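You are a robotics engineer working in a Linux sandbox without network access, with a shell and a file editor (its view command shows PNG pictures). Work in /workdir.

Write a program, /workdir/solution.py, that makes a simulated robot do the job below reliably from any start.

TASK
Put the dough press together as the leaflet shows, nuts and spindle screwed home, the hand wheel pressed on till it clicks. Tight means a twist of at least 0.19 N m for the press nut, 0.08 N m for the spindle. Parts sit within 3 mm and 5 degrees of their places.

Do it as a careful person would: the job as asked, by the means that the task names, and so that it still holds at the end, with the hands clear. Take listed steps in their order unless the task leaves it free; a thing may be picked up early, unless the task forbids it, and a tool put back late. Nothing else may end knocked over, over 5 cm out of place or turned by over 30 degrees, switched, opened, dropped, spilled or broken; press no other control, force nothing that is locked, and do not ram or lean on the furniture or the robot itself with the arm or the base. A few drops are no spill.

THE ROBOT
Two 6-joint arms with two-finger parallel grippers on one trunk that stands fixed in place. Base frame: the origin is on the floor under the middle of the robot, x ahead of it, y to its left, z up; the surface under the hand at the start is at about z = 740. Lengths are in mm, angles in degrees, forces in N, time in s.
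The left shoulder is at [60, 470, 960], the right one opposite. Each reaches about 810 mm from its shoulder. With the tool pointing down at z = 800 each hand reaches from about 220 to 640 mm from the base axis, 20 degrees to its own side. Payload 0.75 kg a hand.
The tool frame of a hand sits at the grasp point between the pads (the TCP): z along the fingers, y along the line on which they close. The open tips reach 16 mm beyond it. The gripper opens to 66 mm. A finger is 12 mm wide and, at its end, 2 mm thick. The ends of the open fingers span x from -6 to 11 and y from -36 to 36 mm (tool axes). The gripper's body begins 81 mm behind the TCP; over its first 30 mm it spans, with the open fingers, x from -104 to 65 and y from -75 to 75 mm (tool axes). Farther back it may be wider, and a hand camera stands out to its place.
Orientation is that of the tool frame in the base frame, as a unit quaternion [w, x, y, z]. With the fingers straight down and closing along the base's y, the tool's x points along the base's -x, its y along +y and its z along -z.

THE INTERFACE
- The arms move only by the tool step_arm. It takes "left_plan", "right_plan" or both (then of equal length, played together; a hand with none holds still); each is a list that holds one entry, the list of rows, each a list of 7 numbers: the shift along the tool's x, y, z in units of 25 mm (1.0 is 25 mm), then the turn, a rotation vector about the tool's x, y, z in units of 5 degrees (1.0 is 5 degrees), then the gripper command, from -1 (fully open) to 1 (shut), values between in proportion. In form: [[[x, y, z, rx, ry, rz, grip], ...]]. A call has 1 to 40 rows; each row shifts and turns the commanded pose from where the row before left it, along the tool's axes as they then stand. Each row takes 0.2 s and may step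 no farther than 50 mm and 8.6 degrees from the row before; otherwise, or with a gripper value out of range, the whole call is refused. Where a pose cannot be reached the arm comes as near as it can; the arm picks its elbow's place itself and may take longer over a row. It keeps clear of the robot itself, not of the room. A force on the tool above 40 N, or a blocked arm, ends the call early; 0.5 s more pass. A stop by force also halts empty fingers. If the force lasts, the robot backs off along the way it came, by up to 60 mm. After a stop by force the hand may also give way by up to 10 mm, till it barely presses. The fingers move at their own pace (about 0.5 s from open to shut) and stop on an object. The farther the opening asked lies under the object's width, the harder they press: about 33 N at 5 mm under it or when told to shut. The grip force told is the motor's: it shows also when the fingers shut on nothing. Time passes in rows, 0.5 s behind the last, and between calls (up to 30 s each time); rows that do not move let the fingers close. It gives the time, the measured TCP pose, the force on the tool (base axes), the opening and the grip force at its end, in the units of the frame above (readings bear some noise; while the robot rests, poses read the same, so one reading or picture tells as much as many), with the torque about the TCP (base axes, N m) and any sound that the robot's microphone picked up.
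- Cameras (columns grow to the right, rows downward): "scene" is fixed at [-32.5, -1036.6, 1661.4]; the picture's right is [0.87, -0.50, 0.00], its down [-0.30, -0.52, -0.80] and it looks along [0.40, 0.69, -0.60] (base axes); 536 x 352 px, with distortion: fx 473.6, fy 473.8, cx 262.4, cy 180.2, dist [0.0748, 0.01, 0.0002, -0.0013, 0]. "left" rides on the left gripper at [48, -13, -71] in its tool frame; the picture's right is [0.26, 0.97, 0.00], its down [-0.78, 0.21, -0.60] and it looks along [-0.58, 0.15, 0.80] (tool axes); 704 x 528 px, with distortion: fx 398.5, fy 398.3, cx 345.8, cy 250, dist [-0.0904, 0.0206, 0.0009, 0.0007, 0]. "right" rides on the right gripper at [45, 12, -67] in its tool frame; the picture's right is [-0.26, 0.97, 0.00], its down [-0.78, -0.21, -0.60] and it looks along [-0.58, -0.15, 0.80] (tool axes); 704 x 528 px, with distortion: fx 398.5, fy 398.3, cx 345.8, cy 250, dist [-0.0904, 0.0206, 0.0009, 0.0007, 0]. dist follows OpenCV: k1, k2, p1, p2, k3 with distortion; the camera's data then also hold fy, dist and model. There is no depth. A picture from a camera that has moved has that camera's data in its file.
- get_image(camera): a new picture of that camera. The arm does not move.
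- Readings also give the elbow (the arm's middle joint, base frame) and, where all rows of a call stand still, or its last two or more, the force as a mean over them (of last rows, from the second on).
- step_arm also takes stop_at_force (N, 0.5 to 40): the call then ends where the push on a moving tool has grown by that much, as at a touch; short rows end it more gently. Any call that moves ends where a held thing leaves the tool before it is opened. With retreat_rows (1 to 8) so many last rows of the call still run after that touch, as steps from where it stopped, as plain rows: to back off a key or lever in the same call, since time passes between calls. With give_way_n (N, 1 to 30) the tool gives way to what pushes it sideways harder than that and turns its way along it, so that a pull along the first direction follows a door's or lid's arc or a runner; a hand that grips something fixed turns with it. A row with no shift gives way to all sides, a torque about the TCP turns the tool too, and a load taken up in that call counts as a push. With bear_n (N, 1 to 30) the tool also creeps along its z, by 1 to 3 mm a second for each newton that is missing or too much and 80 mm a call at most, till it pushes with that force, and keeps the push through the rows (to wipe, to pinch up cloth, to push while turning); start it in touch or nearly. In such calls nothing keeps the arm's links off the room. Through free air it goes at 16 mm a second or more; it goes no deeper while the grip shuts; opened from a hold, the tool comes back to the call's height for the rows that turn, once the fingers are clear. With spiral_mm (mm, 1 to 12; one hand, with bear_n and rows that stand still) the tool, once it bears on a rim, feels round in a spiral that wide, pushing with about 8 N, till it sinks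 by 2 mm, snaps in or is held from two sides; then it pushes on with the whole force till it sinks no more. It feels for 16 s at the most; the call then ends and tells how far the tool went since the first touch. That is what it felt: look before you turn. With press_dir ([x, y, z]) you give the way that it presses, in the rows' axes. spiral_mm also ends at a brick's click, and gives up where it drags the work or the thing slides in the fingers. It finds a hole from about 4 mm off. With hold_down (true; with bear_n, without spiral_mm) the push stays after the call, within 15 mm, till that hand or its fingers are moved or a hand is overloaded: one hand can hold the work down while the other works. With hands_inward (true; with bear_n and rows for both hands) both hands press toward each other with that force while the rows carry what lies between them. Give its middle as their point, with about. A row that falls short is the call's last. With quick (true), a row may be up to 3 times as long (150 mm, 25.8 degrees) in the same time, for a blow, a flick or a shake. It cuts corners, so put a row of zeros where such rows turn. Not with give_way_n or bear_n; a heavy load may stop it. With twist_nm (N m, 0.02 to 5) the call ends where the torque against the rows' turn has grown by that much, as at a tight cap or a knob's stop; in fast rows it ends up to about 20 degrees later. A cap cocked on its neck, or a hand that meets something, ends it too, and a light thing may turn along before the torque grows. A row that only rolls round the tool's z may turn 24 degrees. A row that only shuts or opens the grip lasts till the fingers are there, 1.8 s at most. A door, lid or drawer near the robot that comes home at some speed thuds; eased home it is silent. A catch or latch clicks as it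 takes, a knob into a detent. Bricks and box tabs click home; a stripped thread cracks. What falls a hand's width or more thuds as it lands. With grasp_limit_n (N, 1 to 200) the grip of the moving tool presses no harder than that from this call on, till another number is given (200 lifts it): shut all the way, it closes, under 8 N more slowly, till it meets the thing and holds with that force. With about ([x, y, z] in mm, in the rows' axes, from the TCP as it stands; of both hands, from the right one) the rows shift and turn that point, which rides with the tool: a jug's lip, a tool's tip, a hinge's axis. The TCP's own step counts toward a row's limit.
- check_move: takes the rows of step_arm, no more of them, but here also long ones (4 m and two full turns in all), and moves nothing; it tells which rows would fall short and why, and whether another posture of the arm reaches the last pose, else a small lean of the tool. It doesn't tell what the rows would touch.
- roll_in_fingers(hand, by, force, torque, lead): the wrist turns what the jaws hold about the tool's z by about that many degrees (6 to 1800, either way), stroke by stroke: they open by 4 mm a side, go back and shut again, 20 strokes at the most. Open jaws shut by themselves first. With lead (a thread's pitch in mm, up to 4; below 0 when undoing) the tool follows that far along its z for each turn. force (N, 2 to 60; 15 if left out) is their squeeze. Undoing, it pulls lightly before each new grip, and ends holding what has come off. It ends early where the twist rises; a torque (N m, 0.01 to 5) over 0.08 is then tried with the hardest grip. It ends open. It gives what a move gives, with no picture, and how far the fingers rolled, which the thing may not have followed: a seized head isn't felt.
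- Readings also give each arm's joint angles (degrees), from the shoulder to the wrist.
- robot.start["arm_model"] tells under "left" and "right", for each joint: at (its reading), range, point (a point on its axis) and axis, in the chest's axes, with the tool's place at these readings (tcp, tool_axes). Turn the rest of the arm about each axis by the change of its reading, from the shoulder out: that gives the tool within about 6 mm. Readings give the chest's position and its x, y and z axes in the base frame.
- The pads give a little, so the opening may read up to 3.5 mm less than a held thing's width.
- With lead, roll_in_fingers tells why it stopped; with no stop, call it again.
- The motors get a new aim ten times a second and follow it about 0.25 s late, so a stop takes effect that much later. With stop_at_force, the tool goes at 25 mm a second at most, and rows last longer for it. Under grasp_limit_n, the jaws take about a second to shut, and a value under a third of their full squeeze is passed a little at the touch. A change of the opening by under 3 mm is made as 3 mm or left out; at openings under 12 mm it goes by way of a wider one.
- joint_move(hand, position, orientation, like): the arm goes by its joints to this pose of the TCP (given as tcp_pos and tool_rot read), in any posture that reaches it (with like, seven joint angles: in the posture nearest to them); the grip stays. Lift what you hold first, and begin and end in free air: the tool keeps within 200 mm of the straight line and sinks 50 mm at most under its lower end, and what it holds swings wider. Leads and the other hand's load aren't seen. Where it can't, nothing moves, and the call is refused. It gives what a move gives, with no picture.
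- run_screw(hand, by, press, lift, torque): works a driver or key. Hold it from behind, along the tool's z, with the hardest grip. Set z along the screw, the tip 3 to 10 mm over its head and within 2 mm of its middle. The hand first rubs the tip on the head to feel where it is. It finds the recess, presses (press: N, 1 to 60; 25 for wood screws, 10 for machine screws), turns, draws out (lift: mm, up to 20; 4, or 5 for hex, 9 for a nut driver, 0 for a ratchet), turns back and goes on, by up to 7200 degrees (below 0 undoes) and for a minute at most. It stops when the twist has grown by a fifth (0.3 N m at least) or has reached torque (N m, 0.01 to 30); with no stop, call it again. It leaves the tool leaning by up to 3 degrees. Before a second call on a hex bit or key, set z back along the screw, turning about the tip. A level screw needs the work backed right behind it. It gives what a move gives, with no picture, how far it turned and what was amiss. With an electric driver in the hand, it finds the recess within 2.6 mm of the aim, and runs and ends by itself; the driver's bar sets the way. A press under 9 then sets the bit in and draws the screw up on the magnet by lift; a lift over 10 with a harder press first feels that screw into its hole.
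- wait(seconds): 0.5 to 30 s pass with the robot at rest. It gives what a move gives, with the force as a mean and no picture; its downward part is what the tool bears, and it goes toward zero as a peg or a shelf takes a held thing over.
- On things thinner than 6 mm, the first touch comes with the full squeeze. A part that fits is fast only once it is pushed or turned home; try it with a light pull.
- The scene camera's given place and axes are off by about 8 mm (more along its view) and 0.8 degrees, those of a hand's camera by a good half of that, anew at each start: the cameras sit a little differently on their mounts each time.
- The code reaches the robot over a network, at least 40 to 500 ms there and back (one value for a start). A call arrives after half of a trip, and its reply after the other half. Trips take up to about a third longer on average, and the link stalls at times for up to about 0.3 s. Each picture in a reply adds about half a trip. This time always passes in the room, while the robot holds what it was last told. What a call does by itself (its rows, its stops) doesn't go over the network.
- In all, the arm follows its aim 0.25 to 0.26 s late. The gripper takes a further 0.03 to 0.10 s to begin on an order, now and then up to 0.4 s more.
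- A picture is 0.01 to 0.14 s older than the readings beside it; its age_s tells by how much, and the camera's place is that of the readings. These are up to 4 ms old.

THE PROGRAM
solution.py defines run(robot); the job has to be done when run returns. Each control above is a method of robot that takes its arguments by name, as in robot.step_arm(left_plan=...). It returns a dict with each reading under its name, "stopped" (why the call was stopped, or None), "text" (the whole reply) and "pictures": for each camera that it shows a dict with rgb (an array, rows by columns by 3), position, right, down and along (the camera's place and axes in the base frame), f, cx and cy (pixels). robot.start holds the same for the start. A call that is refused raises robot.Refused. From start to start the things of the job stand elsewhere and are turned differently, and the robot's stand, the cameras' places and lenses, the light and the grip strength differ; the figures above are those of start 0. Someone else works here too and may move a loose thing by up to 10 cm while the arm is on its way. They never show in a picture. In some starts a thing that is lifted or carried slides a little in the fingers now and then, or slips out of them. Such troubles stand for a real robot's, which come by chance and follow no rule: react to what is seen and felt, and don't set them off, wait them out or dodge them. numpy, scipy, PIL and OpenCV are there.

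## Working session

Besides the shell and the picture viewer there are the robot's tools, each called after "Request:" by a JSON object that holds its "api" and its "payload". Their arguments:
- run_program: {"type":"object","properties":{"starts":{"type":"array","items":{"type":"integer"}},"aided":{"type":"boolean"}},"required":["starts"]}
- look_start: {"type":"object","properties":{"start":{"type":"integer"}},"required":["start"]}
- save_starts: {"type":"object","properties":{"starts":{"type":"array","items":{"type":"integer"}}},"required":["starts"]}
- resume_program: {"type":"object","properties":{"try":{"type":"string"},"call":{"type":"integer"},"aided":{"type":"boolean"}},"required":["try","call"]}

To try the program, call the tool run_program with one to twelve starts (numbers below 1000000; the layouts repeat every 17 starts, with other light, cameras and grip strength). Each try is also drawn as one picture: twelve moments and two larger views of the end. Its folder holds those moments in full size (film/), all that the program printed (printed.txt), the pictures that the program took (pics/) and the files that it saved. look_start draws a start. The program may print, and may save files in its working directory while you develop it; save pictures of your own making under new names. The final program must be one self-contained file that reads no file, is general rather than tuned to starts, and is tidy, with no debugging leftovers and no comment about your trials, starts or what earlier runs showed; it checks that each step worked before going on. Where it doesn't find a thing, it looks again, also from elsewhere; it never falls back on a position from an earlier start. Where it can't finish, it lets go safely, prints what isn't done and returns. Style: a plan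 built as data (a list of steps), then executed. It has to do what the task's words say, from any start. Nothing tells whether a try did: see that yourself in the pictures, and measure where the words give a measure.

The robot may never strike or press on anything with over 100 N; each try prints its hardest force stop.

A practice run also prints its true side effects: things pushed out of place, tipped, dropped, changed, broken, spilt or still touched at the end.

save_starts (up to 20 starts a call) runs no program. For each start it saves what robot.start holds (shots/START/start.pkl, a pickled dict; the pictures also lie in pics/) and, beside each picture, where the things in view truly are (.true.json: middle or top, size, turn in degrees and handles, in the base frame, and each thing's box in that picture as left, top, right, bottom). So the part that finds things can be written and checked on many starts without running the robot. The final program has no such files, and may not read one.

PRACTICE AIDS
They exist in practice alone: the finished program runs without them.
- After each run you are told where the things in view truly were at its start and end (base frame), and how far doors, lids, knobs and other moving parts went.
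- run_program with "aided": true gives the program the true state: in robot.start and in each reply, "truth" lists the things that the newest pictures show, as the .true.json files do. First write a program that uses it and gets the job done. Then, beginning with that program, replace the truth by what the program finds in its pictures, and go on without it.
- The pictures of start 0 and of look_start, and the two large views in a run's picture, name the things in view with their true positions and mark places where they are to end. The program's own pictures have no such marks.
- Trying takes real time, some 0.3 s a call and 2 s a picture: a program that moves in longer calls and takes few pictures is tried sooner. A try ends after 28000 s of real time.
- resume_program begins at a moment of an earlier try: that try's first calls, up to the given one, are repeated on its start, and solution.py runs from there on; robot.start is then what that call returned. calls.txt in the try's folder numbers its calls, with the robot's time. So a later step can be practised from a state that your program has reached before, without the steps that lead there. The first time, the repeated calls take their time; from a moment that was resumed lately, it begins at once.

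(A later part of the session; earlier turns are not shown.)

```bash
cd /workdir; cat src/60_bench.py src/65_grips.py src/70_setup.py
```

```text
# ---------------------------------------------------------------- the bench: what stands where, and ways through it

ROBOT_FRONT, ROBOT_TOP, CRUISE = 185, 835, 822
PLATFORM = Shape(900, 95, Box((-300, -700, 0), (ROBOT_FRONT, 700, ROBOT_TOP - TABLE), 'T', step=100))
LOOKOUTS = [((520, 380), 400, 0), ((520, 200), 400, 0), ((330, 290), 380, -15), ((330, 110), 380, -15), ((500, 0), 440, 10)]
STAND_VIEWS = [(300, 10, 0), (300, 10, 60), (350, 32, 0), (300, 10, -60)]


class Bench:
    def __init__(self, robot):
        self.robot, self.active = robot, None
        self.arms = {hand: Arm(robot, hand) for hand in SIDE}
        self.gauge, self.stand_found, self.stand_touched = Gauge(list(self.arms.values())), False, False
        self.parts = {part.name: part for part in parts()}
        self.trays = [Thing(hand + ' tray', TRAY, hand, least=0.35) for hand in SIDE]
        self.socket = Thing('socket', SOCKET, 'right', least=0.55)
        self.things = [*self.trays, *self.parts.values(), self.socket]

    def mounted(self, skip=None):
        """The parts on the press, with their poses in the stand's frame."""
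        return [(part.shape, part.seat) for part in self.parts.values() if part.seat is not None and part is not skip]

    def solids(self, skip=None, stand=None):
        """The shape and pose of all that stands on the table."""
        found = [(TRAY_RIM if thing.shape is TRAY else thing.shape, thing.pose) for thing in self.things
                 if thing.pose is not None and thing.seat is None and thing is not skip]
        if self.stand_found:
            stand = self.gauge.stand if stand is None else stand
            found += [(STAND, stand)] + [(shape, stand @ seat) for shape, seat in self.mounted(skip)]
        return found

    @property
    def far_edge(self):
        """Where the leaflet may begin, behind the trays."""
        return max([tray.middle[0] + 152 for tray in self.trays if tray.pose is not None], default=690)

    def clearance(self, tools, balls, solids, floor=TABLE):
        """At each of the tool's poses, how far the balls that ride on it keep from the room."""
        P, r = apply(tools, balls[:, :3]), balls[:, 3]
        room = np.minimum(P[..., 2] - floor, 0.94 * (self.far_edge - P[..., 0]) + 0.34 * (P[..., 2] - TABLE))
        for shape, pose in [(PLATFORM, shift(z=TABLE)), *solids]:
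            near = (norm(P[..., :2] - pose[:2, 3], axis=-1) - r < shape.radius + shape.height * np.sin(np.radians(lean(pose))) + 30) \
                & (P[..., 2] - r < pose[2, 3] + shape.height + min(shape.radius, 26) + 5)
            if near.any():
                room[near] = np.minimum(room[near], shape.distance(apply(inv(pose), P[near])))
        return np.minimum((room - r).min(-1), 30)

    def balls(self, arm):
        balls = hand_balls(arm.hand, max(arm.opening, arm.gap))
        if arm.held:
            rim = apply(arm.grip, arm.held.shape.rim[::max(1, len(arm.held.shape.rim) // 45)])
            balls = np.vstack([balls, np.c_[rim, np.zeros(len(rim))]])
        return balls

    def route(self, arm, goal):
        """Joint angles that lead straight up, across and straight down to the goal."""
        balls, solids, rises = self.balls(arm), self.solids(), np.arange(0, 261, 10.0)
        columns = [np.clip(inverse(arm.hand, frame(p=np.outer(rises, (0, 0, 1))) @ T), JOINT_MIN, JOINT_MAX) for T in (arm.pose, goal)]
        costs = []
        for column in columns:
            tools = forward(arm.hand, column)
            room, low = self.clearance(tools, balls, solids), (apply(tools, balls[:, :3])[..., 2] - balls[:, 3]).min(1)
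            costs.append(4 * np.maximum(min(room[0], 3) - 1 - np.minimum.accumulate(room), 0) + 0.02 * rises
                         + np.maximum(18 - room, 0) + 0.3 * np.maximum(CRUISE - low, 0))
        choices = [(costs[0][i] + costs[1][j], i, j) for i in range(0, len(rises), 2) for j in range(0, len(rises), 2)]
        best = None
        for cost, i, j in sorted(choices):
            if best and cost >= best[0]:
                break
            across = np.linspace(columns[0][i], columns[1][j], 16)
            room = self.clearance(forward(arm.hand, across), balls, solids).min()
            if best is None or cost + max(18 - room, 0) < best[0]:
                best = cost + max(18 - room, 0), room, columns[0][:i + 1], across, columns[1][j::-1]
        log('  route', arm.hand, goal[:3, 3], 'cost', best[0], 'room', best[1], len(best[2]), len(best[4]))  #dbg
        if best[1] < 2:
            raise Trouble('no free way for the %s hand' % arm.hand)
        return best[2:]

    def go(self, arm, goal):
        """Takes the hand through free air to the goal."""
        if self.active is not arm:
            self.park()
            self.active = arm
        for _ in range(3):
            up, across, down = self.route(arm, goal)
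            if arm.lost and len(up) > 1:
                arm.follow(up, 0.4)
                up = up[:0]
            if arm.lost:
                arm.regain()
            paces = np.r_[np.linspace(0.25, 0.8, len(up)), np.full(len(across), 0.7 if arm.held else 1), np.linspace(0.8, 0.25, len(down))]
            if arm.follow(np.vstack([up, across, down]), paces):
                return
        raise Trouble('the %s arm is held up' % arm.hand)

    def park(self):
        """Takes the hand that worked last out of the way."""
        if self.active:
            self.go(self.active, pointing(self.active.hand, (320, 430 * SIDE[self.active.hand], 1020)))
            self.active = None

    def viewpoint(self, arm, point, distance, pitch=0, roll=0, row=-0.2):
        """A pose within reach from which the hand's camera sees the point."""
        for more in range(0, 60, 4):
            T = pointing(arm.hand, point, pitch + more, roll)
            T[:3, 3] -= T[:3, :3] @ (arm.mount @ [0, row * (distance + more), distance + more, 1])[:3]
            if slack(inverse(arm.hand, T)) > 1 and self.clearance(T[None], self.balls(arm), self.solids())[0] > 20:
                return T
        return None

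    def look(self, arm, *where):
        T = self.viewpoint(arm, *where)
        if T is not None:
            self.go(arm, T)
        return arm.picture()

    def landmark(self, arm):
        """The shape by which the stand is told, and what may hide it, in the stand's frame."""
        yoke = self.parts['yoke']
        held = [(arm.held.shape, inv(self.gauge.stand) @ arm.pose @ arm.grip)] if arm.held else []
        return STAND if yoke.seat is None else YOKED_STAND, self.mounted(yoke) + held

    def see_stand(self, view):
        """The stand's pose as this picture shows it, or None."""
        match = self.gauge.see_stand(view, *self.landmark(view.arm))
        self.stand_touched &= match is None
        return match and view.arm.camera(view) @ match.pose

    def touch_stand(self):
        self.gauge.loosen(1.5)
        self.stand_touched = True

    def free_spots(self, spots, radius, skip=None):
        """Those of the spots where a thing of this radius has room beside the known ones."""
        spots = spots[(spots[:, 0] > ROBOT_FRONT + radius) & (spots[:, 0] < self.far_edge + 10 - radius)]
        for shape, pose in self.solids(skip):
            if shape is not TRAY_RIM:
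                spots = spots[shape.distance(apply(inv(pose), np.c_[spots, np.full(len(spots), TRAY_FLOOR + 6)])) > radius]
        return spots

    def off_trays(self, spots, room):
        clear = np.ones(len(spots), bool)
        for tray in self.trays:
            if tray.pose is not None:
                inside = abs((spots - tray.pose[:2, 3]) @ tray.pose[:2, :2])
                clear &= combine(inside[:, 0] - 140, inside[:, 1] - 125) > room
        return clear

    def find(self, thing, views, around=None, reach=0, tilts=None):
        """Searches the views for the thing, and notes where it lies."""
        others, found, on_plate = self.solids(thing), [], np.zeros((0, 2))
        if thing.shape is TRAY:
            spots, yaws = grid(np.arange(420, 640, 8.0), SIDE[thing.hand] * np.arange(110, 480, 8.0)), np.arange(-20, 21, 4)
        else:
            spots, yaws = grid(np.arange(190, 790, 4.0), np.arange(-680, 680, 4.0)), None
            if around is not None:
                spots = spots[norm(spots - around[:2], axis=1) < reach]
            for wrong in thing.mistaken:
                spots = spots[norm(spots - wrong[:2], axis=1) > 15]
            if thing.dropped:
                on_plate = spots[plate_distance(self.gauge.state[None, 24:], spots) < 0]
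            spots = self.free_spots(spots, (13 if thing.shape is YOKE else thing.shape.radius) - 5, thing)
        for view in views:
            for tilt in thing.shape.rests[:1] if tilts is None else tilts:
                found += search(view, thing.shape, tilt, spots, (TABLE + TRAY_FLOOR) / 2, others, yaws)
                found += search(view, thing.shape, tilt, on_plate, TABLE + PLATE, others) if len(on_plate) else []
        if thing.shape is TRAY:
            found = [one._replace(merit=sum(agreement(view, TRAY, one.pose) for view in views)) for one in found]
        found.sort(key=lambda one: -one.merit)
        log('  find', thing.name, [(one.pose[:3, 3].round().tolist(), *np.round(one[1:], 2).tolist()) for one in found[:3]])  #dbg
        for sighting in filter(thing.believes, found):
            thing.pose = sighting.pose
            return True
        return False

    def look_for(self, part):
        """Searches for a part: about where it was last, then all over the table."""
        part.pose, hands = None, sorted(SIDE, key=lambda hand: hand != part.hand)
        if part.last is not None:
            arm = self.active or self.arms[part.hand]
            for distance, roll in ((280, 0), (340, 50)):
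                view = self.look(arm, (*part.last[:2], TABLE + 10), distance, 0, roll)
                if self.find(part, [view], part.last, 190) or self.find(part, [view], part.last, 190, part.shape.rests[1:]):
                    return
        for hand in hands:
            for (x, y), distance, pitch in LOOKOUTS:
                view = self.look(self.arms[hand], (x, SIDE[hand] * y, TABLE + 10), distance, pitch, 0, -0.12)
                if self.find(part, [view], tilts=part.shape.rests):
                    return
        raise Trouble('the %s is nowhere to be seen' % part.name)


# ---------------------------------------------------------------- choosing grips

Grip = namedtuple('Grip', 'score arm hold tool')
NONE, MARGIN = -100.0, 10
ANY_TURN = np.arange(0, 360, 15)


def grips(hold, turns):
    """The tool's poses in the part's frame, by tilt and turn."""
    return frame(Rz(turns)[None] @ Ry(hold.tilts)[:, None] @ DOWN, (0, 0, hold.height)) @ shift(-hold.pad[0], 0, -hold.pad[1])


def rate(bench, arm, tools, hold, solids, floor=None, spare=1):
    """How good each of the tool's poses is to come down on; floor is given where a part is taken up."""
    balls = hand_balls(arm.hand, min(hold.width + MARGIN, FULL_OPENING))
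    balls, floor = (balls[balls[:, 2] < 8], TABLE - 5) if floor is None else (balls, floor - 4)
    q = inverse(arm.hand, tools)
    joints = np.minimum(slack(q), slack(inverse(arm.hand, shift(z=35) @ tools)))
    ok, score = (joints > 3 * spare - 1.5) & (lean(tools) > 97 + 10 * spare), np.full(tools.shape[:-2], NONE)
    if ok.any():
        room = np.min([bench.clearance(shift(z=rise) @ tools[ok], balls, solids, floor) for rise in (0, 25, 55)], 0)
        body = (apply(tools[ok], balls[-14:, :3])[..., 2] - balls[-14:, 3]).min(1) - floor - 7
        room = np.minimum(room, body)
        worth = 0.3 * np.minimum(joints[ok], 10) + 0.8 * np.minimum(room, 8) - 0.04 * (180 - lean(tools[ok])) - 0.012 * abs(q[ok, 5])
        score[ok] = np.where(room > 2 * spare - 1.5, worth, NONE)
    return score


def best_grip(bench, part, pose, goal, turns, holds, arms, stand=None):
    """The best way to take the part at pose such that it can be put at goal, turned by one of turns."""
    best, solids = Grip(NONE, None, None, None), bench.solids(part, stand)
    floor = apply(pose, part.shape.rim)[:, 2].min()
    for arm in arms:
        for rank, hold in enumerate(holds):
            tools = grips(hold, hold.turns)
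            taking = rate(bench, arm, pose @ tools, hold, solids, floor)
            if taking.max() == NONE:
                continue
            ends, which = np.unique((hold.turns[:, None] + turns) % 360, return_inverse=True)
            putting = rate(bench, arm, goal @ grips(hold, ends), hold, solids)[:, which.reshape(len(hold.turns), -1)].max(2)
            score = np.where(np.minimum(taking, putting) > NONE, taking + putting - 2 * rank, NONE)
            if score.max() > best.score:
                best = Grip(score.max(), arm, hold, tools[np.unravel_index(score.argmax(), score.shape)])
    return best


# ---------------------------------------------------------------- getting to know the arms and the bench

def check_cameras(bench):
    """Raises both hands and learns from the fingers how each camera sits."""
    for hand, arm in bench.arms.items():
        arm.regain()
        arm.glide(shift(z=max(0, 1000 - arm.pose[2, 3])) @ arm.pose, 0.8)
        for y in (370, 300, 440):
            arm.follow(np.linspace(arm.aim, inverse(hand, pointing(hand, (400, SIDE[hand] * y, 1050), 50)), 20)[1:])
            views = []
            for opening in (25, 45, FULL_OPENING):
                arm.set_opening(opening)
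                views.append((arm.picture(masked=False), arm.gap))
            if bench.gauge.see_fingers(arm, views):
                break
        else:
            raise Trouble('the %s camera does not show the fingers' % hand)
        bench.active = arm
        bench.park()


def find_stand(bench, arm, middle=(480, 0), reach=220):
    """Searches for the stand from several sides."""
    for aside, roll in (((0, 0), 0), ((0, 90), 0), ((0, -90), 0), ((-110, 0), 40), ((90, 0), -40)):
        view = bench.look(arm, (*np.add(middle, aside), TABLE + 40), 420, 10, roll, -0.18)
        if bench.gauge.find_stand(view, *bench.landmark(arm), np.array(middle, float), reach):
            bench.stand_found, bench.stand_touched = True, False
            return
    raise Trouble('the stand is nowhere to be seen')


def refind_stand(bench, arm):
    """Finds the stand again after it was touched."""
    if bench.see_stand(bench.look(arm, apply(bench.gauge.stand, (0, 0, 70)), *STAND_VIEWS[0])) is None:
        find_stand(bench, arm, bench.gauge.state[24:26].copy(), 66)
    bench.see_stand(bench.look(arm, apply(bench.gauge.stand, (0, 0, 70)), *STAND_VIEWS[1]))


def study_stand(bench, arm):
    """Looks at the stand from four sides, which also tells the arm's errors."""
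    for _ in range(3):
        if not bench.stand_found:
            find_stand(bench, arm)
        middle = apply(bench.gauge.stand, (0, 0, 50))
        if sum(bench.see_stand(bench.look(arm, middle, *way)) is not None for way in STAND_VIEWS) >= 3:
            return
        bench.stand_found = False
    raise Trouble('the stand cannot be made out')


def survey(bench, hand):
    """Finds the stand, the tray and the parts on one hand's side."""
    arm, tray = bench.arms[hand], bench.trays[hand == 'right']
    study_stand(bench, arm)
    views = [bench.look(arm, (x, SIDE[hand] * y, TABLE + 10), distance, pitch, 0, -0.12) for (x, y), distance, pitch in LOOKOUTS[::-1]]
    for view in views:
        bench.see_stand(view)
    bench.find(tray, views[1:])
    middle = np.array([480, SIDE[hand] * 280]) if tray.pose is None else tray.middle
    for thing in bench.things[2:]:
        if thing.hand == hand:
            bench.find(thing, views, middle, 120 if thing is bench.socket else 340)
    for view in views[1::3]: snap('survey', view, bench.solids())  #dbg
```

```bash
cd /workdir; cat src/75_carry.py src/80_stand.py
```

```text
# ---------------------------------------------------------------- taking parts up and putting them down

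def measure_loose(bench, part, view, sigma):
    sighting = sight(view, part.shape, part.pose, sigma, bench.solids(part), height=min(sigma, 3))
    log('  loose', part.name, sighting[1:], between(part.pose, sighting.pose))  #dbg
    snap(part.name, view, [(part.shape, sighting.pose)])  #dbg
    if part.believes(sighting, 0.35):
        part.pose = sighting.pose
    return part.pose is sighting.pose


def measure_held(arm, view):
    """Measures how the part sits between the pads."""
    part, into = arm.held, carry(shift(-arm.hold.pad[0], 0, -arm.hold.pad[1]) @ arm.grip)
    for sigmas in ((1, 0.4, 1, 0.7, 2, 1), (3, 0.5, 4, 1, 12, 2)):
        match = view.locate(part.shape, inv(arm.mount) @ arm.grip, into @ spread(sigmas) @ into.T)
        log('  held', part.name, match.quality, match.seen, between(arm.grip, arm.mount @ match.pose))  #dbg
        if match.quality > part.least - 0.05:
            arm.grip = arm.mount @ match.pose
            return True
    return False


def take(bench, part, grip):
    """Takes the part up.  False if it does not lie where it was thought to."""
    arm, hold = grip.arm, grip.hold
    arm.opening, planned = min(hold.width + MARGIN, FULL_OPENING), part.pose
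    over = apply(planned, part.shape.rim)[:, 2].max() - apply(planned @ grip.tool, (0, 0, 16))[2] + 7
    bench.go(arm, shift(z=over + 35) @ planned @ grip.tool)
    for sigma in (7, 2):
        part.last = part.middle
        if not measure_loose(bench, part, arm.picture(), sigma):
            part.mistaken += [part.last] * (sigma == 7 and part.doubted)
            part.pose, part.doubted = None, True
            return False
        moved = between(planned, part.pose)
        if norm(moved[:3]) > 18 or norm(moved[3:]) > 12:
            return False
        tool = part.pose @ grip.tool
        if sigma == 7:
            arm.glide(shift(z=over) @ tool, 0.15)
    arm.creep(tool, (over / 2 + 1, 3, 0.5), 0.7 if hold.pad[0] == 0 else 1.3)
    arm.set_opening(0)
    log('  closed', part.name, arm.gap, arm.reply[arm.hand + '_gripper_force'], between(tool, arm.pose))  #dbg
    if abs(arm.gap - hold.width + 1) > 5.5:
        arm.set_opening(min(hold.width + MARGIN, FULL_OPENING))
        arm.glide(shift(z=over + 20) @ arm.pose, 0.2)
        return False
    arm.held, arm.hold, arm.grip = part, hold, inv(arm.pose) @ part.pose
    arm.grip[1, 3] -= apply(arm.grip, (0, 0, hold.height))[1]
    part.pose, part.doubted, part.mistaken = None, False, []
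    arm.glide(shift(z=25) @ arm.pose, 0.15)
    view = arm.picture()
    measure_held(arm, view)
    snap('held', view, [(part.shape, arm.pose @ arm.grip)])  #dbg
    return True


def best_turn(bench, arm, goal, turns):
    """The goal for the held part, turned as suits the arm."""
    goals = goal @ frame(Rz(turns))
    score = rate(bench, arm, goals @ inv(arm.grip), arm.hold, bench.solids(), spare=0)
    log('  best turn', score.max(), turns[score.argmax()])  #dbg
    return goals[score.argmax()] if score.max() > NONE else None


def let_go(arm, rise=30):
    part, arm.held = arm.held, None
    part.pose = arm.pose @ arm.grip
    part.last = part.middle
    arm.set_opening(min(arm.hold.width + MARGIN, FULL_OPENING))
    arm.glide(shift(z=rise) @ arm.pose, 0.15, free=False)


def set_down(bench, arm, goal):
    """Puts the held part on the table."""
    part = arm.held
    bench.go(arm, shift(z=15) @ goal @ inv(arm.grip))
    measure_held(arm, arm.picture())
    arm.glide(shift(z=-4) @ goal @ inv(arm.grip), 0.06, free=False)
    log('  set down', between(goal, arm.pose @ arm.grip))  #dbg
    let_go(arm, 45)
    part.pose = frame(goal[:3, :3], np.r_[part.pose[:2, 3], goal[2, 3]])
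    if not measure_loose(bench, part, arm.picture(), 5):
        part.pose = None


def open_places(bench, part, near, avoid=None):
    """Poses on the bare table where the part has room, the nearest first."""
    size, tilt = max(part.shape.radius, part.shape.height / 2), part.shape.rests[0]
    spots = bench.free_spots(grid(np.arange(240, 480, 20.0), np.arange(-480, 481, 20.0)), size + 40, part)
    spots = spots[bench.off_trays(spots, size + 12)]
    if avoid is not None:
        spots = spots[~avoid(spots, size + 40)]
    chosen = []
    for spot in spots[np.argsort(norm(spots - near, axis=1))]:
        if all(norm(spot - other) > 35 for other in chosen):
            chosen.append(spot)
    return [part.shape.resting(tilt, yaw, spot, TABLE) for spot in chosen[:14] for yaw in range(0, 360, 30 if tilt else 360)]


def put_away(bench, arm):
    """Puts down whatever the hand holds."""
    for place in open_places(bench, arm.held, arm.pose[:2, 3]):
        goal = best_turn(bench, arm, place, ANY_TURN)
        if goal is not None:
            return set_down(bench, arm, goal)
    raise Trouble('there is no room for the %s' % arm.held.name)


def move_aside(bench, part, near, suits=lambda place: True, avoid=None):
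    """Takes the part to an open place that suits; False if the part has to be looked at again first."""
    for place in filter(suits, open_places(bench, part, near, avoid)):
        grip = best_grip(bench, part, part.pose, place, ANY_TURN, part.holds, bench.arms.values())
        if grip.score > NONE:
            log(' aside', part.name, grip.score, grip.arm.hand, grip.hold.width, 180 - lean(grip.tool), place[:3, 3], heading(place[:2, 2]))  #dbg
            if not take(bench, part, grip):
                return False
            goal = best_turn(bench, grip.arm, place, ANY_TURN)
            set_down(bench, grip.arm, place if goal is None else goal)
            return True
    raise Trouble('no hand can get at the %s' % part.name)


def fetch(bench, part, place, turns, holds):
    """Gets the part into a hand so that it can go to this place on the stand, by way of the table where a new grip is needed."""
    def grip_at(pose):
        return best_grip(bench, part, pose, bench.gauge.stand @ place, turns, holds, bench.arms.values())

    for arm in bench.arms.values():
        if arm.held is part and best_turn(bench, arm, bench.gauge.stand @ place, turns) is not None:
            return arm
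        if arm.held:
            put_away(bench, arm)
    for _ in range(8):
        if part.pose is None:
            bench.look_for(part)
        grip = grip_at(part.pose)
        log(' fetch', part.name, grip.score, grip.arm and (grip.arm.hand, grip.hold.width, 180 - lean(grip.tool), inverse(grip.arm.hand, part.pose @ grip.tool).round()))  #dbg
        if grip.score == NONE:
            move_aside(bench, part, (310, 230 * SIDE[part.hand]), lambda pose: grip_at(pose).score > 10)
        elif take(bench, part, grip):
            return grip.arm
    raise Trouble('the %s cannot be taken up' % part.name)


# ---------------------------------------------------------------- sliding the stand within reach

POST_HOLD, TRAILER, NEAR_ENOUGH = Hold(14, 94, (4, 0)), 110.0, 24
PLATE_RIM = np.array([(x, y) for x in (-75, -25, 25, 75) for y in (-80, -27, 27, 80) if abs(x) == 75 or abs(y) == 80], float)
Pull = namedtuple('Pull', 'hand side path places cost')


def flat(places, points):
    """Where points of the stand lie when it is at the places (x, y, yaw)."""
    spun = np.exp(1j * np.radians(places[..., 2:])) * (np.asarray(points, float) @ (1, 1j))
    return np.stack([spun.real, spun.imag], -1) + places[..., None, :2]


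def shortfall(places):
    """By how much the hands miss the comfortable reach to the seats when the stand is at the places."""
    P = flat(places, [(0, POST_Y), (0, RING_Y), (POST_X, POST_Y), (-POST_X, POST_Y)])
    left, right = (norm(P - SHOULDER[hand][:2], axis=-1) for hand in SIDE)
    return (np.maximum(left[..., 0] - 558, 0) + 0.15 * np.maximum(left[..., 1] - 540, 0)
            + 2 * np.maximum(right[..., 2:].max(-1) - 545, 0))


def trail(place, side, paths):
    """The stand's places while one post follows each of the paths; it swings round like a trailer."""
    post, yaw, places = np.array([side * POST_X, POST_Y]), np.full(len(paths), place[2]), []
    for k in range(paths.shape[1]):
        step = paths[:, k] - paths[:, max(k - 1, 0)]
        yaw = yaw + np.degrees(norm(step, axis=1) * np.sin(np.radians(yaw + heading((0, 5) - post) - heading(step))) / TRAILER)
        places.append(np.c_[paths[:, k] - flat(np.c_[0 * step, yaw], [post])[:, 0], yaw])
    return np.stack(places, 1)


def plate_distance(places, points):
    """How near the points come to the plate while it goes through the places."""
    d = (np.asarray(points, float) @ (1, 1j) - places[..., :1] - 1j * places[..., 1:2]) * np.exp(-1j * np.radians(places[..., 2:]))
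    return combine(abs(d.real) - 75, abs(d.imag) - 80).min(-2)


def pulls(bench, place):
    """The pulls that can begin with the stand at this place.  An arm is strong only toward its shoulder."""
    loose = [part.middle[:2] for part in bench.parts.values() if part.pose is not None and part.seat is None]
    options, (aside, length) = [], grid((-26, -14, 0, 14, 26), (20, 40, 60, 80, 105, 130, 160)).T
    for hand in SIDE:
        for side in (-1, 1):
            start, other = flat(place, [(side * POST_X, POST_Y), (-side * POST_X, POST_Y)])
            inward = SHOULDER[hand][:2] - start
            if norm(inward) > 780 or abs(wrap(heading(inward) - heading(other - start))) < 52:
                continue
            paths = start + np.linspace(0, 1, 9)[:, None] * (Rz(heading(inward) + aside)[:, :2, 0] * length[:, None])[:, None]
            places = trail(place, side, paths)
            rim = flat(places, PLATE_RIM)
            room = rim[..., 0].min((1, 2)) - ROBOT_FRONT - 8
            for tray in (tray for tray in bench.trays if tray.pose is not None):
                inside = (rim - tray.pose[:2, 3]) @ tray.pose[:2, :2]
                gaps = combine(abs(inside[..., 0]) - 140, abs(inside[..., 1]) - 125).min(2)
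                corners = plate_distance(places, apply(tray.pose, grid((-137, 137), (-122, 122), [0]))[:, :2]).min(1)
                room = np.minimum(room, np.minimum(gaps.min(1), corners) + max(0, 8 - gaps[0, 0]))
            cost = 14 + 2 * np.maximum(8 - room, 0) + (aside / 8) ** 2 + 0.02 * length
            if loose:
                cost += 12 * (plate_distance(places, loose) < 35).sum(1)
            options += [Pull(hand, side, *one) for one in zip(paths, places, cost)]
    return options


def pull_poses(pull):
    """The tool's poses along the pull, or None if the hand can't do it."""
    for pitch in (38, 32, 44, 26, 50, 56, 62, 20):
        tools = pointing(pull.hand, np.c_[pull.path, np.full(len(pull.path), TABLE + POST_HOLD.height)], pitch)
        tools, balls = tools @ shift(-POST_HOLD.pad[0], 0, -POST_HOLD.pad[1]), hand_balls(pull.hand, 36)
        if min(slack(inverse(pull.hand, tools)).min(), slack(inverse(pull.hand, shift(z=90) @ tools[0])) + 8) > 2 and \
                (STAND.distance(apply(inv(on_table(*pull.places.T)) @ tools, balls[:, :3])) - balls[:, 3]).min() > 3:
            return tools
    return None


def plan_slide(bench):
    """The first pull of the best series of pulls, and the tool's poses for it."""
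    def worth(series):
        short = shortfall(series[-1].places[-1])
        return sum(pull.cost for pull in series) + short + 14 * (short > NEAR_ENOUGH - 8)

    beam, done = [[]], []
    for _ in range(5):
        longer = [series + [pull] for series in beam
                  for pull in pulls(bench, series[-1].places[-1] if series else bench.gauge.state[24:])]
        beam = list(islice((series for series in sorted(longer, key=worth) if pull_poses(series[-1]) is not None), 16))
        done += beam
    if not done:
        raise Trouble('no hand can slide the stand')
    best = min(done, key=worth)
    log(' slide plan', worth(best), [(p.hand[0], p.side, (p.path[-1] - p.path[0]).round().tolist(), p.places[-1].round().tolist()) for p in best], shortfall(best[-1].places[-1]))  #dbg
    return best, pull_poses(best[0])


def slide(bench, pull, tools):
    """Takes the stand by a post and leads that post through the tool's poses."""
    arm, post, start = bench.arms[pull.hand], shift(pull.side * POST_X, POST_Y), bench.gauge.stand
    arm.opening = 36
    bench.go(arm, shift(z=90) @ tools[0])
    for rise in (40, 0):
        seen = bench.see_stand(arm.picture())
        if seen is None:
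            return
        off = shift(*(seen @ post - start @ post)[:3, 3])
        arm.glide(shift(z=rise) @ off @ tools[0], 0.2)
    arm.creep(off @ tools[0], (0,), 1.5, 0)
    arm.set_opening(0)
    pads, track = (POST_HOLD.pad[0], 0, POST_HOLD.pad[1]), [pull.path[0]]
    first, rest, lead = apply(arm.pose, pads)[:2], arm.command - arm.q, np.zeros(6)
    goals = inverse(arm.hand, off @ tools[2::2] if norm(pull.path[-1] - pull.path[0]) < 70 else off @ tools[1:])
    for k, q in enumerate([*goals, *[goals[-1]] * 3]):
        if not 8 < arm.gap < 17 or k >= len(goals) and norm(arm.miss(off @ tools[-1])[:2]) < 8:
            break
        free = arm.send(np.linspace(arm.command, q + rest + lead, 6)[1:])
        track.append(apply(arm.pose, pads)[:2] - first + track[0])
        log('  pull', 'miss', arm.miss(forward(arm.hand, q)), 'lead', lead, arm.gap, arm.reply[arm.hand + '_contact_force'])  #dbg
        if not free:
            break
        lead = np.clip(lead + 0.6 * (q - arm.q), -5 - (q - arm.q), 5 - (q - arm.q))
    if not arm.lost:
        arm.send(np.linspace(arm.command, arm.q + rest, 6)[1:])
    arm.set_opening(36)
    arm.glide(shift(z=95) @ arm.pose, 0.25, free=False)
    fine = np.vstack([*[np.linspace(a, b, 4, endpoint=False) for a, b in zip(track, track[1:])], track[-1]])
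    bench.gauge.move_stand(trail(pull.places[0], pull.side, fine[None])[0, -1], 15)
    log('  predicted', bench.gauge.state[24:])  #dbg


def clear_way(bench, places):
    """Moves the parts aside that lie on the table where the stand is to pass."""
    def swept(spots, room):
        return plate_distance(places, spots) < room

    for part in bench.parts.values():
        for _ in range(5):
            if part.seat is None and part.pose is None:
                bench.look_for(part)
            if part.seat is None and bench.off_trays(part.middle[None, :2], -10)[0] and \
                    swept([part.middle[:2]], part.shape.radius + 22)[0]:
                move_aside(bench, part, (300, 300 * SIDE[part.hand]), avoid=swept)


def bring_stand_near(bench):
    """Slides the stand to where both hands reach all its seats from above."""
    for count in range(12):
        log(' stand', bench.gauge.state[24:], shortfall(bench.gauge.state[24:]))  #dbg
        if shortfall(bench.gauge.state[24:]) < NEAR_ENOUGH + max(0, 3 * (count - 4)):
            return
        series, tools = plan_slide(bench)
        clear_way(bench, np.vstack([pull.places for pull in series]))
        slide(bench, series[0], tools)
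        arm = bench.arms[series[0].hand]
        find_stand(bench, arm, bench.gauge.state[24:26].copy(), 50)
        bench.see_stand(bench.look(arm, apply(bench.gauge.stand, (0, 0, 50)), *STAND_VIEWS[1]))
    raise Trouble('the stand is not within reach')
```

```bash
cd /workdir; cat src/85_seat.py src/90_plan.py; cat dev/dbg.py dev/build.py dev/show.sh
```

```text
# ---------------------------------------------------------------- putting parts on the press

# Where a part ends in the stand's frame, how far above that it first meets what guides it, how far above it
# the fingers stop lowering it, the part that guides it, and the turns at which it fits.
Seat = namedtuple('Seat', 'part place entry stop base turns', defaults=[0, None, ANY_TURN])
Thread = namedtuple('Thread', 'pitch twist')
HALF_STROKE = 160


def sight_mounted(bench, view, stand, part, place, *sigmas):
    others = [(STAND, stand)] + [(shape, stand @ seat) for shape, seat in bench.mounted(part)]
    if view.arm.held:
        others.append((view.arm.held.shape, view.arm.pose @ view.arm.grip))
    return sight(view, part.shape, stand @ place, sigmas[0], others, *sigmas[1:])


def aim(bench, arm, seat, place):
    """Where, by a new picture, the held part has to go to lie at place on the stand."""
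    view = arm.picture()
    measure_held(arm, view)
    stand = bench.see_stand(view)
    snap('aim', view, [(bench.landmark(arm)[0], bench.gauge.stand if stand is None else stand), (arm.held.shape, arm.pose @ arm.grip)])  #dbg
    if stand is None:
        return None
    goal = stand @ place
    if seat.base:
        base = bench.parts[seat.base]
        sighting = sight_mounted(bench, view, stand, base, base.seat, 0.5, 0.5, 0.4)
        log('  base', base.name, sighting[1:], between(stand @ base.seat, sighting.pose))  #dbg
        if sighting.quality > base.least:
            goal[:2, 3] = (sighting.pose @ inv(base.seat) @ place)[:2, 3]
    compare(bench, arm, stand)  #dbg
    return goal


def line_up(bench, arm, seat):
    """Brings the held part to just above its seat's entry, and gives the part's goal."""
    goal = best_turn(bench, arm, shift(z=seat.stop) @ bench.gauge.stand @ seat.place, seat.turns)
    if goal is None:
        raise Trouble('the %s cannot be brought to its place in this grip' % seat.part)
    goal = shift(z=-seat.stop) @ goal
    place = inv(bench.gauge.stand) @ goal
    sight_line = (goal @ inv(arm.grip) @ arm.mount)[:3, 2]
    back = -sight_line[:2] / norm(sight_line[:2]) * (sight_line[2] > -0.6)

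    def hover(rise, behind):
        return shift(*back * behind, seat.entry + rise) @ goal @ inv(arm.grip)

    bench.go(arm, hover(30, 80))
    for behind in (40, 0):
        seen = aim(bench, arm, seat, place)
        if seen is None and bench.stand_touched:
            refind_stand(bench, arm)
            return line_up(bench, arm, seat)
        goal = goal if seen is None else seen
        if behind or back.any():
            arm.glide(hover(14, behind), 0.1)
    arm.creep(hover(0, 0), (7, 4, 2.5), 0.45)
    return goal


def short_of(arm, goal):
    return (arm.pose @ arm.grip - goal)[2, 3]


def lower_in(bench, arm, seat):
    """Lowers the held part into its guide, and gives its goal."""
    def sink(height):
        miss = arm.miss(shift(z=height) @ goal @ inv(arm.grip))
        arm.budge(np.r_[0.6 * miss[:2], miss[2] - 2.5])
        log('  sunk', seat.entry, between(goal, arm.pose @ arm.grip), arm.reply[arm.hand + '_contact_force'])  #dbg

    for _ in range(3):
        goal, first = line_up(bench, arm, seat), max(seat.entry - 5, seat.stop)
        bench.touch_stand()
        sink(first)
        if short_of(arm, goal) > seat.entry - 2.5:
            sink(first)
        if short_of(arm, goal) > seat.entry - 2:
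            arm.feel(6, 4)
            log('  felt', seat.entry, between(goal, arm.pose @ arm.grip), arm.reply[arm.hand + '_contact_force'], extra(arm.reply))  #dbg
        if short_of(arm, goal) < seat.entry - 2:
            if short_of(arm, goal) > seat.stop + 1.2:
                sink(seat.stop)
            return goal
    raise Trouble('the %s does not go in' % seat.part)


def watch(bench, arm, part, place, suits=lambda off: True):
    """Measures a part that should be on the press about at place, from other sides too if it does not seem to be.
    Gives its pose and by how much its middle is off."""
    sighting = None
    for way in (None, (200, 10, 0), (240, 10, 70), (240, 25, -70)):
        view = arm.picture() if way is None else bench.look(arm, apply(bench.gauge.stand @ place, (0, 0, 10)), *way)
        stand = bench.see_stand(view)
        if stand is None and way is not None and bench.stand_touched:
            refind_stand(bench, arm)
            continue
        stand, middle = bench.gauge.stand if stand is None else stand, shift(z=part.shape.height / 2)
        one = sight_mounted(bench, view, stand, part, place, 1, 2.5, 1.5)
        off = between(stand @ place @ middle, one.pose @ middle)
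        log('  watch', part.name, one[1:], off, 'z', (inv(stand) @ one.pose)[2, 3], 'tcp', apply(inv(stand), arm.pose[:3, 3]))  #dbg
        snap('watch', view, [(bench.landmark(arm)[0], stand), (part.shape, one.pose)])  #dbg
        compare(bench, arm, stand)  #dbg
        if one.quality > part.least - 0.05 and one.paint > 0.3:
            sighting = one
            if suits(off):
                return one.pose, off
    part.lose((bench.gauge.stand @ place)[:3, 3])
    part.pose = sighting and sighting.pose
    raise Trouble('the %s is not at its place' % part.name)


def seated(off):
    return norm(off[:2]) < 2.5 and abs(off[2]) < 2 and norm(off[3:5]) < 2.5


def release(bench, arm, goal):
    part, place = arm.held, inv(bench.gauge.stand) @ goal
    let_go(arm, 40)
    bench.touch_stand()
    part.seat = frame(Rz(heading(place[:2, 0])), place[:3, 3])


def lay_in(bench, seat):
    """Lays a part in its seat."""
    part = bench.parts[seat.part]
    arm = fetch(bench, part, shift(z=seat.stop) @ seat.place, seat.turns, part.holds)
    release(bench, arm, lower_in(bench, arm, seat))
    part.seat[:3, 3] = seat.place[:3, 3]
    watch(bench, arm, part, part.seat, seated)


def surround(bench, arm, part, aside):
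    """Measures how high a screwed part stands, and brings the open fingers round it, with its axis aside of theirs."""
    hold, last = part.holds[0], arm.pose
    pose, off = watch(bench, arm, part, part.seat, lambda off: norm(off[:2]) < 4)
    part.seat = shift(z=off[2]) @ part.seat
    tool = pointing(arm.hand, apply(pose, (0, 0, hold.height)), 0, arm.rolled) @ shift(-aside, 0, -hold.pad[1])
    if norm(arm.miss(tool)) > 12:
        if norm(arm.miss(tool)[:2]) > 5 or norm(between(last, arm.pose)) > 5:
            bench.go(arm, shift(z=35) @ tool)
            return surround(bench, arm, part, aside)
        arm.glide(shift(z=part.shape.height - hold.height + 8) @ tool, 0.1)
        arm.creep(tool, (10, 4, 0.5), 0.7)
    for _ in range(2):
        miss = arm.miss(tool)
        log('   centre', miss)  #dbg
        if norm(miss[:2]) > 1.2 or abs(miss[2]) > 1.8:
            arm.budge(0.7 * miss)


def clamp(arm, part):
    arm.set_opening(0)
    if abs(arm.gap - part.holds[0].width + 1) > 4:
        arm.set_opening(part.holds[0].width + MARGIN)
        raise Trouble('the fingers do not hold the %s' % part.name)


def tighten(arm, part, twist):
    """Turns on in small steps; True once the wrist bears the twist."""
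    clamp(arm, part)
    most = 0
    for _ in range(14):
        arm.roll(1.5 if most > twist - 0.2 else 3)
        log('  tighten', 'twist', round(arm.twist, 3), 'rolled', arm.rolled, 'lag', arm.reading - arm.command, arm.gap, extra(arm.reply))  #dbg
        most = max(most, arm.twist)
        if most > twist or arm.twist < most - 0.1:
            break
    arm.set_opening(part.holds[0].width + MARGIN)
    return most > twist


def screw_in(bench, seat, thread):
    """Starts a part on its thread, and screws it down stroke by stroke until it is tight."""
    part, arm = bench.parts[seat.part], bench.arms['right']
    hold, upright = part.holds[0], part.shape.rests[0] == 0
    if part.seat is None:
        arm = fetch(bench, part, shift(z=seat.stop) @ seat.place, seat.turns, part.holds[:1] if upright else part.holds[1:])
        goal = lower_in(bench, arm, seat)
        place = shift(z=short_of(arm, goal)) @ seat.place
        if upright:
            arm.held = None
        else:
            let_go(arm, 45)
        part.seat = place
    if arm.opening:
        arm = bench.arms['right']
        arm.opening = hold.width + MARGIN
        bench.go(arm, pointing(arm.hand, apply(bench.gauge.stand @ part.seat, (0, 0, hold.height + 50)), 0, -HALF_STROKE))
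        surround(bench, arm, part, hold.pad[0])
    heights = []
    for _ in range(int(1.5 * seat.entry / thread.pitch) + 8):
        heights.append((part.seat - seat.place)[2, 3])
        clamp(arm, part)
        if heights[-1] > max(heights[0] - 1, 3):
            arm.budge(np.array([0, 0, -2.0]))
        free = arm.roll(HALF_STROKE - arm.rolled, 23.5 if heights[-1] > thread.pitch + 1 else 8, twist_nm=0.12)
        log('  stroke', heights[-1], free, 'twist', arm.twist, 'rolled', arm.rolled, 'lag', arm.reading - arm.command, arm.gap, extra(arm.reply))  #dbg
        arm.set_opening(hold.width + MARGIN)
        bench.touch_stand()
        arm.roll(-HALF_STROKE - arm.rolled)
        surround(bench, arm, part, hold.pad[0] if free else 3.5)
        if not free and tighten(arm, part, thread.twist):
            if (part.seat - seat.place)[2, 3] < 3:
                arm.glide(shift(z=40) @ arm.pose, 0.15, free=False)
                bench.touch_stand()
                watch(bench, arm, part, seat.place, seated)
                part.seat = seat.place
                return
            arm.roll(-arm.rolled)
            clamp(arm, part)
            arm.roll(-HALF_STROKE)
    raise Trouble('the %s does not come tight' % part.name)


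def press_on(bench, seat):
    """Presses a part on until it clicks: in the fingers, or with their tips if it is on already."""
    part, arm = bench.parts[seat.part], bench.arms['right']
    clicks = sum(one.clicks for one in bench.arms.values())
    if part.seat is None:
        arm = fetch(bench, part, seat.place, seat.turns, part.holds)
        goal = lower_in(bench, arm, seat)
        arm.press(32)
        release(bench, arm, goal)
    else:
        arm.opening = 0
        tips = pointing(arm.hand, apply(bench.gauge.stand @ part.seat, (0, 0, part.shape.height))) @ shift(-3.7, 0, -15.5)
        bench.go(arm, shift(z=25) @ tips)
        arm.creep(tips, (12, 4, -1), 1.5)
        arm.press(36)
        arm.glide(shift(z=40) @ arm.pose, 0.15, free=False)
        arm.set_opening(FULL_OPENING)
    watch(bench, arm, part, part.seat, lambda off: norm(off[:2]) < 3)
    if sum(one.clicks for one in bench.arms.values()) == clicks:
        raise Trouble('the %s has not clicked' % part.name)


# ---------------------------------------------------------------- the plan

def on_axis(z):
    return shift(0, POST_Y, z)


def on_stud(name, side):
    return Seat(name, shift(side * POST_X, POST_Y, POST_TOP + YOKE_BAR), STUD_TOP - POST_TOP - YOKE_BAR, 6.5)


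PLAN = [
    ('check the hand cameras', check_cameras),
    ('look over the left side', survey, 'left'),
    ('look over the right side', survey, 'right'),
    ('slide the stand within reach', bring_stand_near),
    ('lay the noodle die in the cradle', lay_in, Seat('noodle die', on_axis(LEDGE), 4)),
    ('lay the ribbon die in its ring', lay_in, Seat('ribbon die', shift(0, RING_Y, RING_FLOOR), RING_TOP - RING_FLOOR)),
    ('set the barrel on the die', lay_in, Seat('barrel', on_axis(LEDGE + DIE_BODY), 5, 0, 'noodle die')),
    ('put the piston in the barrel', lay_in, Seat('piston', on_axis(LEDGE + DIE_TOP), 54.5, 5, 'barrel')),
    ('put the yoke on the studs', lay_in, Seat('yoke', on_axis(POST_TOP), STUD_TOP - POST_TOP, turns=np.array([0, 180]))),
    ('screw the first nut home', screw_in, on_stud('first nut', 1), Thread(1, 0.34)),
    ('screw the second nut home', screw_in, on_stud('second nut', -1), Thread(1, 0.34)),
    ('screw the spindle home', screw_in, Seat('spindle', on_axis(SPINDLE_FOOT), POST_TOP + YOKE_TOP - SPINDLE_FOOT, 14), Thread(3, 0.24)),
    ('press the hand wheel on', press_on, Seat('hand wheel', on_axis(SPINDLE_FOOT + COLLAR_TOP), SPINDLE_TOP - COLLAR_TOP, 3)),
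]
TRIES = 4


def carry_out(bench, name, action, *arguments):
    """Does one step of the plan, anew if it goes wrong."""
    for _ in range(TRIES):
        try:
            action(bench, *arguments)
            return True
        except (Trouble, bench.robot.Refused) as trouble:
            print('Trying to %s: %s' % (name, trouble))
            log('TROUBLE', trouble)  #dbg
    return False


def clear_hands(bench):
    for arm in bench.arms.values():
        if arm.held:
            put_away(bench, arm)
        if arm.opening == 0:
            arm.set_opening(min(arm.gap + MARGIN, FULL_OPENING))
    bench.park()


def run(robot):
    bench, undone = Bench(robot), list(PLAN)
    del undone[:restore(bench)]  #dbg
    checkpoint(bench, len(PLAN) - len(undone), undone[0][0])  #dbg
    while undone and carry_out(bench, *undone[0]):
        undone.pop(0)
        if checkpoint(bench, len(PLAN) - len(undone), (undone + [['end']])[0][0]): return  #dbg
    carry_out(bench, 'clear the hands', clear_hands)
    print('Not done: ' + '; '.join(step[0] for step in undone) if undone else 'The press is put together.')


import pickle, time, os, sys
np.set_printoptions(precision=2, suppress=True, linewidth=220)
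def log(*a):
    with open('log.txt', 'a') as f: print(*[round(float(x), 2) if isinstance(x, (float, np.floating)) else x for x in a], file=f)
def extra(r): return [l for l in r['text'].split('\n') if l and not l.startswith(('t:', 'left_', 'right_', 'chest', 'left j', 'right j', 'stops so far'))] or ''
def overlay(view, items, sc=1.5):
    im = cv2.resize(view.rgb[:, :, ::-1], None, fx=sc, fy=sc, interpolation=cv2.INTER_CUBIC)
    im = (255 * (im / 255.) ** 0.8).astype(np.uint8)
    cs, _ = cv2.findContours(view.free.astype(np.uint8), cv2.RETR_LIST, cv2.CHAIN_APPROX_SIMPLE)
    cv2.polylines(im, [(c * sc).astype(np.int32) for c in cs], True, (120, 120, 0), 1)
    for k, (m, T) in enumerate(items):
        e = view.edges(m, T, items[:k] + items[k + 1:])
        for p in (e.pixels + 0.5) * sc - 0.5: cv2.circle(im, tuple((p * 16).round().astype(int).tolist()), 18, [(0, 255, 255), (255, 0, 255), (0, 255, 0), (255, 255, 0), (0, 0, 255)][k % 5], -1, cv2.LINE_AA, 4)
    return im[::-1, ::-1].copy()
SNAP=[0]
def snap(tag, view, items):
    back = inv(view.arm.camera(view)); SNAP[0] += 1
    im = overlay(view, [(m, back @ T) for m, T in items], 1.5); name = 's%03d_%s' % (SNAP[0], tag.replace(' ', '_'))
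    with open('snaps.pkl', 'ab') as f: pickle.dump(dict(name=name, png=cv2.imencode('.png', view.rgb)[1], lens=view.lens, free=np.packbits(view.free), hand=view.arm.hand, gap=view.arm.gap, mount=view.arm.mount, camera=inv(back), items=[([k for k, v in globals().items() if v is m][0], back @ T) for m, T in items]), f)
    cv2.imwrite(name + '.jpg', im, [cv2.IMWRITE_JPEG_QUALITY, 88]); log('  snap', name)
RESUME = None
def checkpoint(bench, number, name):
    t = max(a.reply['t'] for a in bench.arms.values())
    log('=== STEP', number, name, 't', t, 'cpu', time.process_time(), 'calls', CALLS[0])
    ix = lambda a: None if a is None else a.name
    d = dict(number=number, state=bench.gauge.state.copy(), doubt=bench.gauge.doubt.copy(), found=bench.stand_found, touched=bench.stand_touched, active=bench.active and bench.active.hand, calls=CALLS[0], snap=SNAP[0],
             things={t.name: {k: v for k, v in vars(t).items() if k not in ('shape', 'holds', 'name', 'hand', 'least')} for t in bench.things},
             arms={h: {k: v for k, v in vars(a).items() if k not in ('robot', 'error', 'reply', 'held', 'hold')} for h, a in bench.arms.items()})
    pickle.dump(d, open('state_%02d.pkl' % number, 'wb'))
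    return number >= STOP
STOP = 99
CALLS = [0]; TRUTH = {}
def restore(bench):
    robot = bench.robot
    class Spy:
        start, Refused = robot.start, robot.Refused
        def __getattr__(self, name):
            def call(**k):
                CALLS[0] += 1
                r = getattr(robot, name)(**k)
                if name == 'get_image': TRUTH['now'] = r.get('truth')
                return r
            return call
    bench.robot = Spy()
    for a in bench.arms.values(): a.robot = bench.robot
    if not RESUME: return 0
    d = pickle.load(open(RESUME, 'rb'))
    bench.gauge.state[:], bench.gauge.doubt, bench.stand_found, bench.active = d['state'], d['doubt'], d['found'], bench.arms.get(d['active'])
    for t in bench.things: vars(t).update(d['things'][t.name])
    for h, a in bench.arms.items(): vars(a).update(d['arms'][h])
    CALLS[0] = d['calls'] + 3; bench.stand_touched = d.get('touched', True)
    return d['number']
def compare(bench, arm, stand):
    tr = TRUTH.get('now') or []
    st = [t for t in tr if t['name'] == 'press stand']
    if not st: return
    S = frame(Rz(st[0]['yaw']), (*st[0]['centre'][:2], TABLE))
    S = min([S @ frame(Rz(k)) for k in (0, 90, 180, 270)], key=lambda s: abs(wrap(heading(s[:2, 0]) - heading(stand[:2, 0]))))
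    near = [(t['name'], apply(inv(S), t['centre']).round(1).tolist()) for t in tr if 'centre' in t and t is not st[0] and norm(apply(inv(S), t['centre'])[:2]) < 90]
    log('  truth', near, 'believed held', apply(inv(stand) @ arm.pose @ arm.grip, (0, 0, arm.held.shape.height / 2)) if arm.held else None, 'stand', st[0]['centre'], st[0]['yaw'])
plain_run = run
def run(robot):
    if RESUME:
        robot.start.update({k: v for k, v in robot.wait(seconds=0.5).items() if k != 'pictures'})
        robot.start['pictures'] = {h: robot.get_image(camera=h)['pictures'][h] for h in SIDE}
    plain_run(robot)
import glob, sys, re
mode = sys.argv[1] if len(sys.argv) > 1 else 'dev'
s = ''.join(open(f).read() for f in sorted(glob.glob('/workdir/src/*.py')))
if mode == 'final':
    s = ''.join(l for l in s.splitlines(True) if not l.rstrip().endswith('#dbg'))
else:
    s += open('/workdir/dev/dbg.py').read()
    import os
    s += '\nSTOP = %s\n' % os.environ.get('STOP', 99)
    if mode != 'dev':
        d = glob.glob('/workdir/runs/%s*' % mode)[0]
        s += '\nRESUME = %r\n' % ('%s/state_%02d.pkl' % (d, int(sys.argv[2])))
        import pickle; print(d, 'calls', pickle.load(open('%s/state_%02d.pkl' % (d, int(sys.argv[2])), 'rb'))['calls'])
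compile(s, 'solution.py', 'exec')
open('/workdir/solution.py', 'w').write(s)
print(len(s.splitlines()), 'lines')
#!/bin/bash
# show.sh RUN FROMSTEP TOSTEP [exclude regex]
f=$(ls -d /workdir/runs/$1*| head -1)/log.txt
awk -v a=$2 -v b=$3 '/^=== STEP/{s=$3} s>=a && s<=b' $f | grep -v -E "^    send [^']*$|snap|route|regain${4:+|$4}" | sed 's/np.float64//g' | sed -E 's/([0-9]\.[0-9]{2})[0-9]+/\1/g; s/  +/ /g' | cut -c1-${W:-300}
```

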